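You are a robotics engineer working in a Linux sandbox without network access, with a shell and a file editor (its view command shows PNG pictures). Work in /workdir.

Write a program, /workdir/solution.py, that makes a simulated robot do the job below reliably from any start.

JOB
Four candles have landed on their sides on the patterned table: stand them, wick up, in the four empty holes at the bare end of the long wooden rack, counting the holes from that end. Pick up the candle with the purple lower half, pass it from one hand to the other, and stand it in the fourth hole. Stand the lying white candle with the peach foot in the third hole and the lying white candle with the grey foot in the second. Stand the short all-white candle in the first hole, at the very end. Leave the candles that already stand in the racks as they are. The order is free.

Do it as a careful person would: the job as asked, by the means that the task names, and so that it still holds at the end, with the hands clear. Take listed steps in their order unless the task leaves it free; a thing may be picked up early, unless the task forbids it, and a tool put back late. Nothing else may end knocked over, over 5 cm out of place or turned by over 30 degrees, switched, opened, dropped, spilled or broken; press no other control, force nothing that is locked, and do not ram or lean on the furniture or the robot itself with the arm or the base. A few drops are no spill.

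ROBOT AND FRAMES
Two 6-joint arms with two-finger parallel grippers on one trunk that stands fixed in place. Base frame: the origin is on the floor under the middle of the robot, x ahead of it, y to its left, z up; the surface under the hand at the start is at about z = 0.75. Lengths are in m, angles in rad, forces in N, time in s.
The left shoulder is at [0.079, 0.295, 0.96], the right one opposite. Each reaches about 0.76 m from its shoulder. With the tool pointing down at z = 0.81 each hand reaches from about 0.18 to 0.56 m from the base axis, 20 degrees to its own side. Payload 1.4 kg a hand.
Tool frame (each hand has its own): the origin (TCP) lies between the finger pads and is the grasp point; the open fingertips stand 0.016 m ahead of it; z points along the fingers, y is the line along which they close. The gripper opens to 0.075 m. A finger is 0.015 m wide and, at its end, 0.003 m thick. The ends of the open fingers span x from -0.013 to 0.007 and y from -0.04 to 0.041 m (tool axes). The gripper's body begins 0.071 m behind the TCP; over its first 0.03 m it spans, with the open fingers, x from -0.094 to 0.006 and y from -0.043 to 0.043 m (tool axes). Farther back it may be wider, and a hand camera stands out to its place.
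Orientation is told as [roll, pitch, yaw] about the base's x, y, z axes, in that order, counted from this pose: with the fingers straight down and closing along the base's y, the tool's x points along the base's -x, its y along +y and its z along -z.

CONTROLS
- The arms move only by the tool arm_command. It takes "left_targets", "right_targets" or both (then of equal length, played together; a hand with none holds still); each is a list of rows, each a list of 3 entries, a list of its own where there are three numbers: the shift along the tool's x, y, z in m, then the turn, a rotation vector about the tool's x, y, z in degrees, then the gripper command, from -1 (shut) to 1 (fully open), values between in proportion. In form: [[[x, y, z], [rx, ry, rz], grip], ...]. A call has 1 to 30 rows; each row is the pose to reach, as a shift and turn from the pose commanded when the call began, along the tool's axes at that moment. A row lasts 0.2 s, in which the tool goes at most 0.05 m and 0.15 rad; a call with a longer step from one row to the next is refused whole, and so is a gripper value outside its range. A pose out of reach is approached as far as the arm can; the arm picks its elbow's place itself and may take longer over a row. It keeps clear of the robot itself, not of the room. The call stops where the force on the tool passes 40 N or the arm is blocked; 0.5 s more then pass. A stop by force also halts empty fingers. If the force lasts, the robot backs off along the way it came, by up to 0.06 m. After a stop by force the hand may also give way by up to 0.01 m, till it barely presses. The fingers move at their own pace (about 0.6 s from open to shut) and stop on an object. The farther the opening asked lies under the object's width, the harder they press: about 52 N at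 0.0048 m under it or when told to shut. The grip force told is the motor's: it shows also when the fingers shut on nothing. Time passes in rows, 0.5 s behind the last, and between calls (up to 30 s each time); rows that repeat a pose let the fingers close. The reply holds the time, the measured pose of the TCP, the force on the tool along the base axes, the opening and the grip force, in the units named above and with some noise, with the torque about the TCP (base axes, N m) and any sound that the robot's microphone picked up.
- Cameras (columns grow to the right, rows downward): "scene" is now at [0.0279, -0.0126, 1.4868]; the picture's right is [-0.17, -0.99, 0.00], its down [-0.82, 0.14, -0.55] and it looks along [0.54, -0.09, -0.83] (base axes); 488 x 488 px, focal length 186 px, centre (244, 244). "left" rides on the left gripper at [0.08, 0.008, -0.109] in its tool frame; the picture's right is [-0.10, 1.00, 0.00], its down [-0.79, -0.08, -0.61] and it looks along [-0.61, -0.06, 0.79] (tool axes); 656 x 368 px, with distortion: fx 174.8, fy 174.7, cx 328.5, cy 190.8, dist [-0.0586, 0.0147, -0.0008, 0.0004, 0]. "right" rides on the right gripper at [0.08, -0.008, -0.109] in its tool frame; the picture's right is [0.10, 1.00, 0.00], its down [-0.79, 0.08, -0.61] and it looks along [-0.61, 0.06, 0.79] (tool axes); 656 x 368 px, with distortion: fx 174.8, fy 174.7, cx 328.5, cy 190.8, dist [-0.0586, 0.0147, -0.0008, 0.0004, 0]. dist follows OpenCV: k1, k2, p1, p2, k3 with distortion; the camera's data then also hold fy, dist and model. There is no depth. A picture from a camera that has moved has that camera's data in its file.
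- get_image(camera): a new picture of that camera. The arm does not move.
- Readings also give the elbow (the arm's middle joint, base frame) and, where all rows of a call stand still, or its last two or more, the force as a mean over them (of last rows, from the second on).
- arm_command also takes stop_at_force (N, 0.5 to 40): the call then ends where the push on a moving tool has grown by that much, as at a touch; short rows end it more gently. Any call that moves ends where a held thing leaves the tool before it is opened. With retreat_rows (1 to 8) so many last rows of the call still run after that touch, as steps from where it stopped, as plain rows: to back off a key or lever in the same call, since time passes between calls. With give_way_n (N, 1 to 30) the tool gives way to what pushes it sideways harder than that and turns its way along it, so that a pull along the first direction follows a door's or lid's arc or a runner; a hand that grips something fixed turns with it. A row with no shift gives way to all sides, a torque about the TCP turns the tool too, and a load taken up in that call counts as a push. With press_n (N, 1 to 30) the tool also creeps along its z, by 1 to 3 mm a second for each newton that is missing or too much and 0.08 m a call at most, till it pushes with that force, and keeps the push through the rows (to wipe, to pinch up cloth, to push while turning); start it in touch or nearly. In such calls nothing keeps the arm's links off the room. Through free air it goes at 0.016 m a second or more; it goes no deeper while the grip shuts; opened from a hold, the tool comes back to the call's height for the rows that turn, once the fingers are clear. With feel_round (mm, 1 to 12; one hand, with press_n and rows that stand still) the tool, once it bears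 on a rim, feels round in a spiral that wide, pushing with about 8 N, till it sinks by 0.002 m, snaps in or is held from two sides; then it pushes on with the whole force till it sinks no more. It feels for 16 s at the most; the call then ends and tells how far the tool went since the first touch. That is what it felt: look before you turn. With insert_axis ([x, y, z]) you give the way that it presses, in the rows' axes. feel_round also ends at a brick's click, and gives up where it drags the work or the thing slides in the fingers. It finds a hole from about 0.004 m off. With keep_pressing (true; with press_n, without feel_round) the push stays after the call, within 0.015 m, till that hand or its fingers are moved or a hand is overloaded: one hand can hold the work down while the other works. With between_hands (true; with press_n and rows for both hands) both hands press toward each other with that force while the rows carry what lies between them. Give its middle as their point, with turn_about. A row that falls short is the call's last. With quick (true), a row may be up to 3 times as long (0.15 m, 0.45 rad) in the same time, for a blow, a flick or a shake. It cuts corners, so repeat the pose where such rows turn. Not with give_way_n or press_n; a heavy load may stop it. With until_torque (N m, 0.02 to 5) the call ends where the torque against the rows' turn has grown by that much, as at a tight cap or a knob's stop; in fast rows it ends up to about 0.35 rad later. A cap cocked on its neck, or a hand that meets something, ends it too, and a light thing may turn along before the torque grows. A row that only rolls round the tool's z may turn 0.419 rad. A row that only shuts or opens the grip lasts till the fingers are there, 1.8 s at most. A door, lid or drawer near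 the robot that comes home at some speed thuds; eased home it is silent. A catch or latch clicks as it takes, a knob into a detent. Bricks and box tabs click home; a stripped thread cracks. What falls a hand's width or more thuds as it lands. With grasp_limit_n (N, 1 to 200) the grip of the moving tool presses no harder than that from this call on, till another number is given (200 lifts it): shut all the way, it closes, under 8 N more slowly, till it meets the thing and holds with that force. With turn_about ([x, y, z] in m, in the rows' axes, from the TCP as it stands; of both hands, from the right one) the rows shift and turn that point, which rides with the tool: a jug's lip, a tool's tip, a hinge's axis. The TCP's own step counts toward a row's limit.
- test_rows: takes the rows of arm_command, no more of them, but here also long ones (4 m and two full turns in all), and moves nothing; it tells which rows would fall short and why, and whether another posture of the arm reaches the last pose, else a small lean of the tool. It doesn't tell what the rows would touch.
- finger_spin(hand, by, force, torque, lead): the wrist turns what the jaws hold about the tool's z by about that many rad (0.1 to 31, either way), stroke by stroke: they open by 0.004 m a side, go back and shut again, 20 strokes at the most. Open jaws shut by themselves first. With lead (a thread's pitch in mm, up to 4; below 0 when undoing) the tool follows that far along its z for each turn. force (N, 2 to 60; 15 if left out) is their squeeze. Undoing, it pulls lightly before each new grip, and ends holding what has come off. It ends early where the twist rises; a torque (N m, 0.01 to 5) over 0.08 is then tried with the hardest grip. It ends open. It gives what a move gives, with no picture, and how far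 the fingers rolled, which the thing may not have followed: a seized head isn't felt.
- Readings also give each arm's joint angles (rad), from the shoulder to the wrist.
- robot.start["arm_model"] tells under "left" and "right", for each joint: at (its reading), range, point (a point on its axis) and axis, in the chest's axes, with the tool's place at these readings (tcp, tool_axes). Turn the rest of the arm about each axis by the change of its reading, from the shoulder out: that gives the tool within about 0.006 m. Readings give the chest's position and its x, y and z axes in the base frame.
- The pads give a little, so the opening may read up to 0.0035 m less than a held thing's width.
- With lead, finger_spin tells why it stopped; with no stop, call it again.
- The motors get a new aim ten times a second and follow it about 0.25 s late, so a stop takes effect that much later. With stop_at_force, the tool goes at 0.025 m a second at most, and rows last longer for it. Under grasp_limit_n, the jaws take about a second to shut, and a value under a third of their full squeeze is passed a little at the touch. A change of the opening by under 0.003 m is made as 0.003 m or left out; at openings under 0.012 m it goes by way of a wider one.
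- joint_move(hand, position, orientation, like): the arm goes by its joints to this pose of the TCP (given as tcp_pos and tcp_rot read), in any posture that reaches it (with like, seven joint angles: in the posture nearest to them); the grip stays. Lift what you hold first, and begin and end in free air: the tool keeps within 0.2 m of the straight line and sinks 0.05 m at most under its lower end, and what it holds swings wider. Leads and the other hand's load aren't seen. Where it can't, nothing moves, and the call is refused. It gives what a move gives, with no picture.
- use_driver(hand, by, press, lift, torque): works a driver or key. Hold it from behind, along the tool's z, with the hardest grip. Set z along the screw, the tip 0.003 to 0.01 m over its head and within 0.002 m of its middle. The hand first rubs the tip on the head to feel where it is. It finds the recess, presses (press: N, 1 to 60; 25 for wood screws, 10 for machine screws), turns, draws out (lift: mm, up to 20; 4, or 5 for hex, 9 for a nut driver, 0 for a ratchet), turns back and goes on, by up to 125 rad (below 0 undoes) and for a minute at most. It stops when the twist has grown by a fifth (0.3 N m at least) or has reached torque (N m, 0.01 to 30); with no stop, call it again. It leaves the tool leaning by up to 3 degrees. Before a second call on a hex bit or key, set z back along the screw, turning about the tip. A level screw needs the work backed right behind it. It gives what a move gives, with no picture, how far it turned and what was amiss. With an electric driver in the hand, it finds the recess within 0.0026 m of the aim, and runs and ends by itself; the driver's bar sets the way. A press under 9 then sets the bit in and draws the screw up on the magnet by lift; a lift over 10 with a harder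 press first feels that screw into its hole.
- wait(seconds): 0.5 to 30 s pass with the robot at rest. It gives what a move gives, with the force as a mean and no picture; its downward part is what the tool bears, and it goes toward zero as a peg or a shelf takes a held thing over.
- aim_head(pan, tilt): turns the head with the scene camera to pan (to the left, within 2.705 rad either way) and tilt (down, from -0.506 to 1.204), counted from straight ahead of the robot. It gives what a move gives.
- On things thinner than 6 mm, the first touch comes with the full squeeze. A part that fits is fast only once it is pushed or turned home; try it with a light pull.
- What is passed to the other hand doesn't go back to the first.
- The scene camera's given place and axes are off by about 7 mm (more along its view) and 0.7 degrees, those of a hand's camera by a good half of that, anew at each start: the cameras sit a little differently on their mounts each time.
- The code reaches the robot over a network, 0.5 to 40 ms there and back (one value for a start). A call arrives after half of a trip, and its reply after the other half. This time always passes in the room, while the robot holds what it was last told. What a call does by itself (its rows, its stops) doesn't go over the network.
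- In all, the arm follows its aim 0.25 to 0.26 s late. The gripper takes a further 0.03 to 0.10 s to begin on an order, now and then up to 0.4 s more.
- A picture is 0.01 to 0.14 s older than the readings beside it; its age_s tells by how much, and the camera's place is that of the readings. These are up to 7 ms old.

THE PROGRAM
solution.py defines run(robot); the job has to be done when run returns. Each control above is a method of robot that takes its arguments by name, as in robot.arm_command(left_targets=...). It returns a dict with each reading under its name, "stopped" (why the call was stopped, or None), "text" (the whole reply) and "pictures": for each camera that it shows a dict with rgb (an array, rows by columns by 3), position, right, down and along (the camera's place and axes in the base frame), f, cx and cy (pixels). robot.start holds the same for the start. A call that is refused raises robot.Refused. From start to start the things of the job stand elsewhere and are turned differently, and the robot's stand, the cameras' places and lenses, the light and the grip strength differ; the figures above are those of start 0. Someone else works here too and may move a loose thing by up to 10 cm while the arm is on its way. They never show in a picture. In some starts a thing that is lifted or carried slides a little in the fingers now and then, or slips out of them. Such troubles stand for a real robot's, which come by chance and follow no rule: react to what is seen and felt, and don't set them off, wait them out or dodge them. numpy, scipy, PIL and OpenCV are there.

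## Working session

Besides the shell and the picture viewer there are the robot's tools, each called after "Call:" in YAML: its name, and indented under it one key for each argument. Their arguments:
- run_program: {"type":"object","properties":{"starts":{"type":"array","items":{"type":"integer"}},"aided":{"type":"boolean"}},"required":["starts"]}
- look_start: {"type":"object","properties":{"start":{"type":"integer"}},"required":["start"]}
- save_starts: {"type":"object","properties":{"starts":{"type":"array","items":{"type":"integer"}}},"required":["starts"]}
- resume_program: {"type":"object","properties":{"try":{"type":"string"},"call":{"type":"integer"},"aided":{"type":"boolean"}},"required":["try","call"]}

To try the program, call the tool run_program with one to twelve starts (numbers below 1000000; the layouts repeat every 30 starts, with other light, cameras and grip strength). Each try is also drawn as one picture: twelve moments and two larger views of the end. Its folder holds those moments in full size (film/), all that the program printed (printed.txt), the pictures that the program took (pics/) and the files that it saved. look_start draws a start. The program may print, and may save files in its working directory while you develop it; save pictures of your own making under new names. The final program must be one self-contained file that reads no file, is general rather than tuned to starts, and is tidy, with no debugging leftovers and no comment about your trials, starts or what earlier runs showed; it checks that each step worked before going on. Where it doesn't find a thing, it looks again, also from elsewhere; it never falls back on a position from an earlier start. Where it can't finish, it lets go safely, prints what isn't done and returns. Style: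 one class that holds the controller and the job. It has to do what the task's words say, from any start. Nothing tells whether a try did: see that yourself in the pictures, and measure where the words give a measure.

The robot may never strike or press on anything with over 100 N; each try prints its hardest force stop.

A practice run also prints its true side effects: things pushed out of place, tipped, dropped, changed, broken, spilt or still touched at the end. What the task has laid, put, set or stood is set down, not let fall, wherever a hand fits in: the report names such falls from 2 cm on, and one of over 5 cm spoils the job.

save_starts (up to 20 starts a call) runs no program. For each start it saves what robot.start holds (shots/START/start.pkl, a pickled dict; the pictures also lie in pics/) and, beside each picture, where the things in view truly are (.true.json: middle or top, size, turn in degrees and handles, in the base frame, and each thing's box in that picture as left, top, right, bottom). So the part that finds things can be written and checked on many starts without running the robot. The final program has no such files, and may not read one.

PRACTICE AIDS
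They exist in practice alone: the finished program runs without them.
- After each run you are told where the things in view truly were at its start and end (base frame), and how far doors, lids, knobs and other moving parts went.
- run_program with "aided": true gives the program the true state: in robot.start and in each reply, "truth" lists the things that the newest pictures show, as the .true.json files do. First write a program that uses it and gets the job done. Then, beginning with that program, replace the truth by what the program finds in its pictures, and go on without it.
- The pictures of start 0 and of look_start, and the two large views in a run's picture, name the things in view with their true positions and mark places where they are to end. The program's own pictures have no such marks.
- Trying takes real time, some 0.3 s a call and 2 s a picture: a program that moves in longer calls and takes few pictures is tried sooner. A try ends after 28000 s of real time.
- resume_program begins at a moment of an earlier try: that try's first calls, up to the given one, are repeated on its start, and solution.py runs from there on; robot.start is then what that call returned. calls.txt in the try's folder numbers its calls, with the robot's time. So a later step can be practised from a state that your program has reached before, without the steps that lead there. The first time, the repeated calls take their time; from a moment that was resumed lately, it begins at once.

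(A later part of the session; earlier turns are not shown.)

Call:
run_program:
  starts: [30,31,32,33,34,35]
  aided: true

```text
start 30: the program crashed; ended at 367 s after 227 calls; force stops 0; side effects: none; picture: runs/019_start30/film.png
truly, at the start (base frame, m): lilac dipped candle middle [0.433, -0.1, 0.761], turned 90.0 degrees; third free rack hole top [0.532, 0.118, 0.773], turned 90.0 degrees; drying block middle [1.692, -1.003, 0.823], turned 11.0 degrees; peach dipped candle middle [0.399, 0.217, 0.761], turned 90.0 degrees; fourth free rack hole top [0.562, 0.068, 0.773], turned 90.0 degrees; grey dipped candle middle [0.399, 0.117, 0.761], turned 90.0 degrees; fifth free rack hole top [0.532, 0.018, 0.773], turned 90.0 degrees; short candle middle [0.407, 0.0, 0.761], turned 90.0 degrees; last free rack hole top [0.562, -0.032, 0.773], turned 90.0 degrees; dotted candle middle [0.525, 0.317, 0.875], turned 159.0 degrees; gold dot candle middle [0.562, 0.168, 0.886], turned -150.0 degrees; mint dipped candle middle [0.549, 0.281, 0.875], turned 161.0 degrees; copper painted candle middle [0.547, 0.347, 0.876], turned 160.0 degrees; cloud pattern candle middle [0.522, 0.389, 0.875], turned 157.0 degrees; end drying rack middle [0.548, 0.2, 0.773], turned 90.0 degrees; spotted candle middle [0.548, 0.414, 0.878], turned 159.0 degrees
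truly, at the end (base frame, m): lilac dipped candle middle [0.535, 0.118, 0.886], turned -160.0 degrees; third free rack hole top [0.535, 0.118, 0.773], turned 91.0 degrees; drying block middle [1.692, -1.003, 0.823], turned 11.0 degrees; peach dipped candle middle [0.566, 0.069, 0.886], turned 86.0 degrees; fourth free rack hole top [0.565, 0.068, 0.773], turned 91.0 degrees; grey dipped candle middle [0.536, 0.018, 0.886], turned 90.0 degrees; fifth free rack hole top [0.536, 0.018, 0.773], turned 91.0 degrees; short candle middle [0.567, -0.032, 0.86], turned 86.0 degrees; last free rack hole top [0.566, -0.032, 0.773], turned 91.0 degrees; mobile phone middle [0.235, 0.518, 0.754], turned 92.0 degrees; paint brush middle [0.452, 0.566, 0.809], turned -43.0 degrees; paint brush middle [0.447, 0.578, 0.804], turned -45.0 degrees; plastic pot middle [0.444, 0.427, 0.775], turned 90.0 degrees; ribbed glass middle [0.365, 0.647, 0.806], turned 90.0 degrees; cloud pattern candle middle [0.522, 0.388, 0.875], turned 157.0 degrees; spotted candle middle [0.548, 0.414, 0.878], turned 159.0 degrees
scrambled peach [0.36 0.29] 68
prep the candle isn't where it was
scrambled purple [ 0.29 -0.18] 59
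Traceback (most recent call last):
  File "solution.py", line 1499, in run
    finally: pickle.dump(LOG,open('log.pkl','wb')); pickle.dump(CALLS,open('moves.pkl','wb'))
             ~~~~~~~~~~~^^^^^^^^^^^^^^^^^^^^^^^^^^
AttributeError: Can't get local object 'prepare.<locals>.<lambda>'

start 31: the program crashed; ended at 405 s after 240 calls; force stops 0; side effects: none; picture: runs/019_start31/film.png
truly, at the start (base frame, m): lilac dipped candle middle [0.383, -0.1, 0.761], turned 90.0 degrees; third free rack hole top [0.482, 0.119, 0.773], turned 90.0 degrees; drying block middle [1.577, -1.0, 0.823], turned -99.0 degrees; peach dipped candle middle [0.348, 0.218, 0.761], turned 90.0 degrees; fourth free rack hole top [0.512, 0.069, 0.773], turned 90.0 degrees; grey dipped candle middle [0.349, 0.118, 0.761], turned 90.0 degrees; fifth free rack hole top [0.482, 0.019, 0.773], turned 90.0 degrees; short candle middle [0.357, 0.0, 0.761], turned 90.0 degrees; last free rack hole top [0.512, -0.031, 0.773], turned 90.0 degrees; gold dot candle middle [0.512, 0.169, 0.886], turned -150.0 degrees; mint dipped candle middle [0.498, 0.281, 0.875], turned 161.0 degrees; dotted candle middle [0.475, 0.317, 0.875], turned 159.0 degrees; copper painted candle middle [0.497, 0.347, 0.876], turned 160.0 degrees; end drying rack middle [0.498, 0.2, 0.773], turned 90.0 degrees; cloud pattern candle middle [0.472, 0.389, 0.875], turned 157.0 degrees; spotted candle middle [0.498, 0.414, 0.878], turned 159.0 degrees
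truly, at the end (base frame, m): lilac dipped candle middle [0.482, 0.119, 0.886], turned 91.0 degrees; third free rack hole top [0.482, 0.119, 0.773], turned 90.0 degrees; drying block middle [1.577, -1.0, 0.823], turned -99.0 degrees; peach dipped candle middle [0.513, 0.069, 0.886], turned 103.0 degrees; fourth free rack hole top [0.513, 0.069, 0.773], turned 90.0 degrees; grey dipped candle middle [0.483, 0.019, 0.886], turned 88.0 degrees; fifth free rack hole top [0.483, 0.019, 0.773], turned 90.0 degrees; short candle middle [0.513, -0.031, 0.86], turned 89.0 degrees; last free rack hole top [0.513, -0.031, 0.773], turned 90.0 degrees; mobile phone middle [0.185, 0.518, 0.754], turned 92.0 degrees; plastic pot middle [0.394, 0.427, 0.775], turned 90.0 degrees; cloud pattern candle middle [0.472, 0.389, 0.875], turned 157.0 degrees; ribbed glass middle [0.315, 0.647, 0.806], turned 90.0 degrees; fir sprig candle middle [0.495, 0.504, 0.879], turned 156.0 degrees; spotted candle middle [0.498, 0.414, 0.878], turned 159.0 degrees; dotted candle middle [0.475, 0.317, 0.875], turned 159.0 degrees
scrambled short [ 0.27 -0.01] 47
scrambled purple [ 0.29 -0.09] 63
Setback: the candle isn't where it was
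Setback: the right camera doesn't recognise the cloth
Traceback (most recent call last):
  File "solution.py", line 1499, in run
    finally: pickle.dump(LOG,open('log.pkl','wb')); pickle.dump(CALLS,open('moves.pkl','wb'))
             ~~~~~~~~~~~^^^^^^^^^^^^^^^^^^^^^^^^^^
AttributeError: Can't get local object 'prepare.<locals>.<lambda>'

start 32: the program crashed; ended at 760 s after 301 calls; force stops 0; side effects: none; picture: runs/019_start32/film.png
truly, at the start (base frame, m): lilac dipped candle middle [0.383, -0.2, 0.761], turned 90.0 degrees; third free rack hole top [0.482, 0.018, 0.773], turned 90.0 degrees; drying block middle [1.539, -1.096, 0.823], turned -69.0 degrees; peach dipped candle middle [0.349, 0.117, 0.761], turned 90.0 degrees; fourth free rack hole top [0.512, -0.032, 0.773], turned 90.0 degrees; grey dipped candle middle [0.349, 0.017, 0.761], turned 90.0 degrees; fifth free rack hole top [0.482, -0.082, 0.773], turned 90.0 degrees; short candle middle [0.357, -0.1, 0.761], turned 90.0 degrees; last free rack hole top [0.512, -0.132, 0.773], turned 90.0 degrees; gold dot candle middle [0.512, 0.068, 0.886], turned -150.0 degrees; dotted candle middle [0.475, 0.217, 0.875], turned 159.0 degrees; mint dipped candle middle [0.499, 0.181, 0.875], turned 161.0 degrees; end drying rack middle [0.498, 0.1, 0.773], turned 90.0 degrees; copper painted candle middle [0.497, 0.247, 0.876], turned 160.0 degrees; cloud pattern candle middle [0.472, 0.289, 0.875], turned 157.0 degrees; plastic pot middle [0.394, 0.327, 0.775], turned 90.0 degrees
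truly, at the end (base frame, m): lilac dipped candle middle [0.547, -0.246, 0.761], turned -1.0 degrees; third free rack hole top [0.482, 0.018, 0.773], turned 90.0 degrees; drying block middle [1.539, -1.096, 0.823], turned -69.0 degrees; peach dipped candle middle [0.513, -0.032, 0.886], turned 100.0 degrees; fourth free rack hole top [0.512, -0.032, 0.773], turned 90.0 degrees; grey dipped candle middle [0.483, -0.082, 0.886], turned 89.0 degrees; fifth free rack hole top [0.482, -0.082, 0.773], turned 90.0 degrees; short candle middle [0.513, -0.132, 0.86], turned 112.0 degrees; last free rack hole top [0.512, -0.132, 0.773], turned 90.0 degrees; paint brush middle [0.402, 0.466, 0.809], turned -43.0 degrees; ribbed glass middle [0.315, 0.547, 0.806], turned 90.0 degrees; paint brush middle [0.397, 0.478, 0.804], turned -45.0 degrees; paint brush middle [0.392, 0.579, 0.821], turned -10.0 degrees; paint brush middle [0.399, 0.574, 0.828], turned -7.0 degrees; paint brush middle [0.407, 0.576, 0.824], turned -4.0 degrees; mobile phone middle [0.185, 0.418, 0.754], turned 92.0 degrees
scrambled short [ 0.29 -0.11] 58
prep the candle isn't where it was
scrambled purple [ 0.55 -0.24] -90
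Setback: the purple candle isn't found within reach
Setback: the purple candle isn't found within reach
Setback: the purple candle isn't found within reach
Setback: the purple candle isn't found within reach
Setback: the purple candle isn't found within reach
Setback: the purple candle isn't found within reach
Setback: the purple candle isn't found within reach
Setback: the right arm stopped short: held back
Setback: the purple candle isn't found within reach
Setback: the purple candle isn't found within reach
Not done: the purple candle doesn't stand in hole 4.
Traceback (most recent call last):
  File "solution.py", line 1499, in run
    finally: pickle.dump(LOG,open('log.pkl','wb')); pickle.dump(CALLS,open('moves.pkl','wb'))
             ~~~~~~~~~~~^^^^^^^^^^^^^^^^^^^^^^^^^^
AttributeError: Can't get local object 'prepare.<locals>.<lambda>'

start 33: the program crashed; ended at 350 s after 237 calls; force stops 1, the hardest at 40 N; side effects: none; picture: runs/019_start33/film.png
truly, at the start (base frame, m): lilac dipped candle middle [0.433, -0.2, 0.761], turned 90.0 degrees; third free rack hole top [0.532, 0.018, 0.773], turned 90.0 degrees; drying block middle [1.751, -1.1, 0.823], turned -9.0 degrees; peach dipped candle middle [0.399, 0.117, 0.761], turned 90.0 degrees; fourth free rack hole top [0.562, -0.032, 0.773], turned 90.0 degrees; grey dipped candle middle [0.399, 0.017, 0.761], turned 90.0 degrees; fifth free rack hole top [0.532, -0.082, 0.773], turned 90.0 degrees; short candle middle [0.407, -0.1, 0.761], turned 90.0 degrees; last free rack hole top [0.562, -0.132, 0.773], turned 90.0 degrees; gold dot candle middle [0.562, 0.068, 0.886], turned -150.0 degrees; dotted candle middle [0.525, 0.217, 0.875], turned 159.0 degrees; mint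 dipped candle middle [0.549, 0.181, 0.875], turned 161.0 degrees; copper painted candle middle [0.547, 0.247, 0.876], turned 160.0 degrees; cloud pattern candle middle [0.522, 0.289, 0.875], turned 157.0 degrees; end drying rack middle [0.548, 0.1, 0.773], turned 90.0 degrees; plastic pot middle [0.444, 0.327, 0.775], turned 90.0 degrees
truly, at the end (base frame, m): lilac dipped candle middle [0.533, 0.019, 0.886], turned -175.0 degrees; third free rack hole top [0.533, 0.018, 0.773], turned 90.0 degrees; drying block middle [1.751, -1.1, 0.823], turned -9.0 degrees; peach dipped candle middle [0.564, -0.032, 0.886], turned 94.0 degrees; fourth free rack hole top [0.564, -0.032, 0.773], turned 90.0 degrees; grey dipped candle middle [0.534, -0.082, 0.886], turned 90.0 degrees; fifth free rack hole top [0.534, -0.082, 0.773], turned 90.0 degrees; short candle middle [0.564, -0.133, 0.86], turned 106.0 degrees; last free rack hole top [0.564, -0.132, 0.773], turned 90.0 degrees; mobile phone middle [0.235, 0.418, 0.754], turned 92.0 degrees; ribbed glass middle [0.365, 0.547, 0.806], turned 90.0 degrees; floral napkin middle [0.313, 0.612, 0.75], its own corners [[0.267, 0.67, 0.75], [0.273, 0.551, 0.75], [0.358, 0.554, 0.75], [0.352, 0.674, 0.75]], 100% lying open; ribbed glass middle [0.45, 0.584, 0.806], turned 90.0 degrees; brush pot middle [0.47, 0.493, 0.775], turned 90.0 degrees; lavender candle middle [0.534, 0.494, 0.875], turned 154.0 degrees; plastic pot middle [0.447, 0.328, 0.775], turned 91.0 degrees
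scrambled peach [0.41 0.2 ] 97
scrambled purple [ 0.37 -0.26] 65
Setback: the right arm stopped short: stopped in row 2 (right hand): the force on the tool passed its limit at 40 N (the readings are from after the stop); the commanded pose is now the measured one
Traceback (most recent call last):
  File "solution.py", line 1499, in run
    finally: pickle.dump(LOG,open('log.pkl','wb')); pickle.dump(CALLS,open('moves.pkl','wb'))
             ~~~~~~~~~~~^^^^^^^^^^^^^^^^^^^^^^^^^^
AttributeError: Can't get local object 'prepare.<locals>.<lambda>'

start 34: the program crashed; ended at 346 s after 219 calls; force stops 0; side effects: none; picture: runs/019_start34/film.png
truly, at the start (base frame, m): lilac dipped candle middle [0.383, -0.15, 0.761], turned 90.0 degrees; third free rack hole top [0.482, 0.069, 0.773], turned 90.0 degrees; drying block middle [1.587, -1.064, 0.823], turned 86.0 degrees; peach dipped candle middle [0.348, 0.168, 0.761], turned 90.0 degrees; fourth free rack hole top [0.512, 0.019, 0.773], turned 90.0 degrees; grey dipped candle middle [0.349, 0.068, 0.761], turned 90.0 degrees; fifth free rack hole top [0.482, -0.031, 0.773], turned 90.0 degrees; short candle middle [0.357, -0.05, 0.761], turned 90.0 degrees; last free rack hole top [0.512, -0.081, 0.773], turned 90.0 degrees; dotted candle middle [0.475, 0.267, 0.875], turned 159.0 degrees; gold dot candle middle [0.512, 0.119, 0.886], turned -150.0 degrees; mint dipped candle middle [0.498, 0.231, 0.875], turned 161.0 degrees; copper painted candle middle [0.497, 0.297, 0.876], turned 160.0 degrees; cloud pattern candle middle [0.472, 0.339, 0.875], turned 157.0 degrees; end drying rack middle [0.498, 0.15, 0.773], turned 90.0 degrees; spotted candle middle [0.498, 0.364, 0.878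], turned 159.0 degrees
truly, at the end (base frame, m): lilac dipped candle middle [0.483, 0.068, 0.886], turned -160.0 degrees; third free rack hole top [0.482, 0.069, 0.773], turned 90.0 degrees; drying block middle [1.587, -1.064, 0.823], turned 86.0 degrees; peach dipped candle middle [0.513, 0.018, 0.886], turned -121.0 degrees; fourth free rack hole top [0.512, 0.019, 0.773], turned 90.0 degrees; grey dipped candle middle [0.482, -0.032, 0.886], turned 88.0 degrees; fifth free rack hole top [0.482, -0.031, 0.773], turned 90.0 degrees; short candle middle [0.513, -0.081, 0.86], turned 115.0 degrees; last free rack hole top [0.512, -0.081, 0.773], turned 90.0 degrees; paint brush middle [0.402, 0.516, 0.809], turned -43.0 degrees; paint brush middle [0.397, 0.528, 0.804], turned -45.0 degrees; ribbed glass middle [0.315, 0.597, 0.806], turned 90.0 degrees; mobile phone middle [0.185, 0.468, 0.754], turned 92.0 degrees; fir sprig candle middle [0.495, 0.454, 0.879], turned 156.0 degrees; plastic pot middle [0.394, 0.377, 0.775], turned 90.0 degrees; cloud pattern candle middle [0.472, 0.339, 0.875], turned 157.0 degrees
scrambled peach [0.3  0.22] 81
scrambled purple [ 0.4  -0.23] -91
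Setback: the candle isn't where it was
Traceback (most recent call last):
  File "solution.py", line 1499, in run
    finally: pickle.dump(LOG,open('log.pkl','wb')); pickle.dump(CALLS,open('moves.pkl','wb'))
             ~~~~~~~~~~~^^^^^^^^^^^^^^^^^^^^^^^^^^
AttributeError: Can't get local object 'prepare.<locals>.<lambda>'

start 35: the program crashed; ended at 404 s after 237 calls; force stops 0; side effects: none; picture: runs/019_start35/film.png
truly, at the start (base frame, m): lilac dipped candle middle [0.383, -0.2, 0.761], turned 90.0 degrees; third free rack hole top [0.482, 0.018, 0.773], turned 90.0 degrees; drying block middle [1.694, -1.1, 0.823], turned -102.0 degrees; peach dipped candle middle [0.349, 0.117, 0.761], turned 90.0 degrees; fourth free rack hole top [0.512, -0.032, 0.773], turned 90.0 degrees; grey dipped candle middle [0.349, 0.017, 0.761], turned 90.0 degrees; fifth free rack hole top [0.482, -0.082, 0.773], turned 90.0 degrees; short candle middle [0.357, -0.1, 0.761], turned 90.0 degrees; last free rack hole top [0.512, -0.132, 0.773], turned 90.0 degrees; gold dot candle middle [0.512, 0.068, 0.886], turned -150.0 degrees; mint dipped candle middle [0.499, 0.181, 0.875], turned 161.0 degrees; dotted candle middle [0.475, 0.217, 0.875], turned 159.0 degrees; end drying rack middle [0.498, 0.1, 0.773], turned 90.0 degrees; copper painted candle middle [0.497, 0.247, 0.876], turned 160.0 degrees; cloud pattern candle middle [0.472, 0.289, 0.875], turned 157.0 degrees; plastic pot middle [0.394, 0.327, 0.775], turned 90.0 degrees
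truly, at the end (base frame, m): lilac dipped candle middle [0.483, 0.019, 0.886], turned 95.0 degrees; third free rack hole top [0.482, 0.018, 0.773], turned 90.0 degrees; drying block middle [1.694, -1.1, 0.823], turned -102.0 degrees; peach dipped candle middle [0.513, -0.032, 0.886], turned 99.0 degrees; fourth free rack hole top [0.512, -0.032, 0.773], turned 90.0 degrees; grey dipped candle middle [0.483, -0.082, 0.886], turned 105.0 degrees; fifth free rack hole top [0.482, -0.082, 0.773], turned 90.0 degrees; short candle middle [0.513, -0.132, 0.86], turned -146.0 degrees; last free rack hole top [0.512, -0.132, 0.773], turned 90.0 degrees; paint brush middle [0.402, 0.466, 0.809], turned -43.0 degrees; ribbed glass middle [0.315, 0.547, 0.806], turned 90.0 degrees; paint brush middle [0.397, 0.478, 0.804], turned -45.0 degrees; mobile phone middle [0.185, 0.418, 0.754], turned 92.0 degrees; lavender candle middle [0.484, 0.494, 0.875], turned 154.0 degrees; fir sprig candle middle [0.495, 0.403, 0.879], turned 156.0 degrees; brush pot middle [0.42, 0.493, 0.775], turned 90.0 degrees
prep the right arm stopped short: stopped in row 9 (right hand): the held thing left the tool; the commanded pose is now the measured one
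scrambled short [ 0.25 -0.14] 89
prep the right arm stopped short: stopped in row 6 (right hand): the held thing left the tool; the commanded pose is now the measured one
scrambled purple [ 0.34 -0.22] -66
Traceback (most recent call last):
  File "solution.py", line 1499, in run
    finally: pickle.dump(LOG,open('log.pkl','wb')); pickle.dump(CALLS,open('moves.pkl','wb'))
             ~~~~~~~~~~~^^^^^^^^^^^^^^^^^^^^^^^^^^
AttributeError: Can't get local object 'prepare.<locals>.<lambda>'
```

```bash
cd /workdir; ls; ls dev; wc -l dev/*.py; cat dev/shim.py; cat dev/build.py
```

```text
dev
pics
runs
shots
solution.py
start0
v
base.py
build.py
c.py
crop.py
e.py
ed.py
i.sh
ins.py
kin.py
lib.py
loc0.py
m_scene.py
mont.py
moved.py
n.sh
p1_vision.py
p2_rack.py
p3_plan.py
p4_job.py
scramble.py
shim.py
side.py
summ.py
t_c.py
t_f.py
t_f2.py
t_hand.py
t_j.py
t_lying.py
t_m.py
t_o.py
t_r.py
t_r2.py
t_r3.py
t_rack.py
t_s.py
t_w.py
tilt.py
vis0.py
zoom.py
    34 dev/base.py
     7 dev/build.py
    25 dev/c.py
    10 dev/crop.py
    11 dev/e.py
     8 dev/ed.py
    18 dev/ins.py
    48 dev/kin.py
    27 dev/lib.py
    75 dev/loc0.py
     6 dev/m_scene.py
    14 dev/mont.py
    14 dev/moved.py
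   499 dev/p1_vision.py
   183 dev/p2_rack.py
   144 dev/p3_plan.py
   619 dev/p4_job.py
    21 dev/scramble.py
    54 dev/shim.py
    14 dev/side.py
    10 dev/summ.py
    14 dev/t_c.py
    50 dev/t_f.py
    19 dev/t_f2.py
    18 dev/t_hand.py
    18 dev/t_j.py
    24 dev/t_lying.py
     6 dev/t_m.py
    15 dev/t_o.py
     9 dev/t_r.py
    14 dev/t_r2.py
    23 dev/t_r3.py
    39 dev/t_rack.py
    10 dev/t_s.py
    39 dev/t_w.py
     7 dev/tilt.py
    40 dev/vis0.py
    16 dev/zoom.py
  2202 total


# ======== development recorder
import pickle, copy, traceback, sys
np.set_printoptions(precision=3, suppress=True, linewidth=250)
LOG, NOTES, LAST, CALLS, TRUTH = [], [], {}, [], {}
TN={'short':'short candle','grey':'grey dipped candle','peach':'peach dipped candle','purple':'lilac dipped candle'}
HN=['last free rack hole','fifth free rack hole','fourth free rack hole','third free rack hole']
def _f(a):
    if isinstance(a,(float,np.floating)): return f'{a:.3f}'
    if isinstance(a,np.ndarray): return '['+' '.join(f'{x:.1f}' if abs(a).max()>1.05 else f'{x:.3f}' for x in a.ravel())+']'
    if isinstance(a,tuple): return '('+' '.join(map(_f,a))+')'
    return str(a)
def note(*a):
    NOTES.append(f'c{len(CALLS)} p{len(LOG)-1} '+' '.join(map(_f,a)))
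    open('notes.txt','a').write(NOTES[-1]+'\n')
_print=print
def print(*a): note('PRINT',*a); _print(*a)
def record(job,camera,view):
    st={k:copy.deepcopy(v) for k,v in vars(job).items() if k not in('robot','state','cloth')}
    LOG.append(dict(cam=camera,pic=LAST['pic'],truth=LAST['truth'],call=len(CALLS),job=st,tag=[f.name for f in traceback.extract_stack()[-6:-2]],
                    r={k:v for k,v in job.state.items() if k not in('pictures','arm_model')}))
def note_insertion(job,hand,view,mouth):
    c=job.carried(hand); name=job.arms[hand].carries; o=['ins',(c.foot-mouth)*1000,'tilt',np.degrees(c.axis[:2])*1.0001,'n',int(getattr(view,'match',0)),'lag',round(job.lag(hand)*1000)]
    T={t['name']:t for t in LAST['truth'] or []}; h=HN[CANDLES[name].hole]
    if TN[name] in T and h in TRUTH:
        t=T[TN[name]]; e=c.foot+c.axis*t['size'][2]/2-mouth-(np.array(t['centre'])-TRUTH[h]['top']-[0,0,0.024]); o+=['err',e*1000.01,'truetilt',t['tilt']]
    note(*o)
class Recorder:
    def __init__(s,robot):
        s._r=robot; s.Refused=robot.Refused; s.start={k:v for k,v in robot.start.items() if k!='truth'}
    def __getattr__(s,name):
        def call(**kw):
            r=dict(getattr(s._r,name)(**kw)); truth=r.pop('truth',None)
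            CALLS.append((name,kw,{k:v for k,v in r.items() if k!='pictures'}))
            if name=='get_image':
                LAST.update(pic=r['pictures'][kw['camera']],truth=truth); TRUTH.update({t['name']:t for t in truth or []})
            extra={k:v for k,v in r.items() if k not in s.start and 'allow' not in k and 'mean' not in k and k!='taken'}
            if extra or r.get('stopped'): note('REPLY',r.get('stopped'),extra)
            return r
        return call
def resume(job):
    job.state=job.robot.aim_head(pan=0,tilt=0.72); job.robot.get_image(camera='scene')
    for n,k in CANDLES.items():
        if TN[n] in TRUTH and TRUTH[TN[n]]['centre'][2]>0.84: job.untried.discard(k.hole); job.empty.discard(k.hole)
    job.empty.add(5)
def run(robot):
    try:
        job=CandleJob(Recorder(robot))
        if robot.start['time_s']>1: resume(job)
        if 'prepare' in globals(): prepare(job)
        job.run()
    except Exception: print(traceback.format_exc()[-900:])
    finally: pickle.dump(LOG,open('log.pkl','wb')); pickle.dump(CALLS,open('moves.pkl','wb'))
import glob,sys
s=''.join(open(f).read() for f in sorted(glob.glob('/workdir/dev/p[0-9]_*.py')))
if 'final' in sys.argv: s=''.join(l for l in s.splitlines(True) if '#DEV' not in l)
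else:
    s+=open('/workdir/dev/shim.py').read()
    for f in sys.argv[1:]: s+=open(f).read()
compile(s,'s','exec'); open('/workdir/solution.py','w').write(s); print(len(s.splitlines()),'lines')
```

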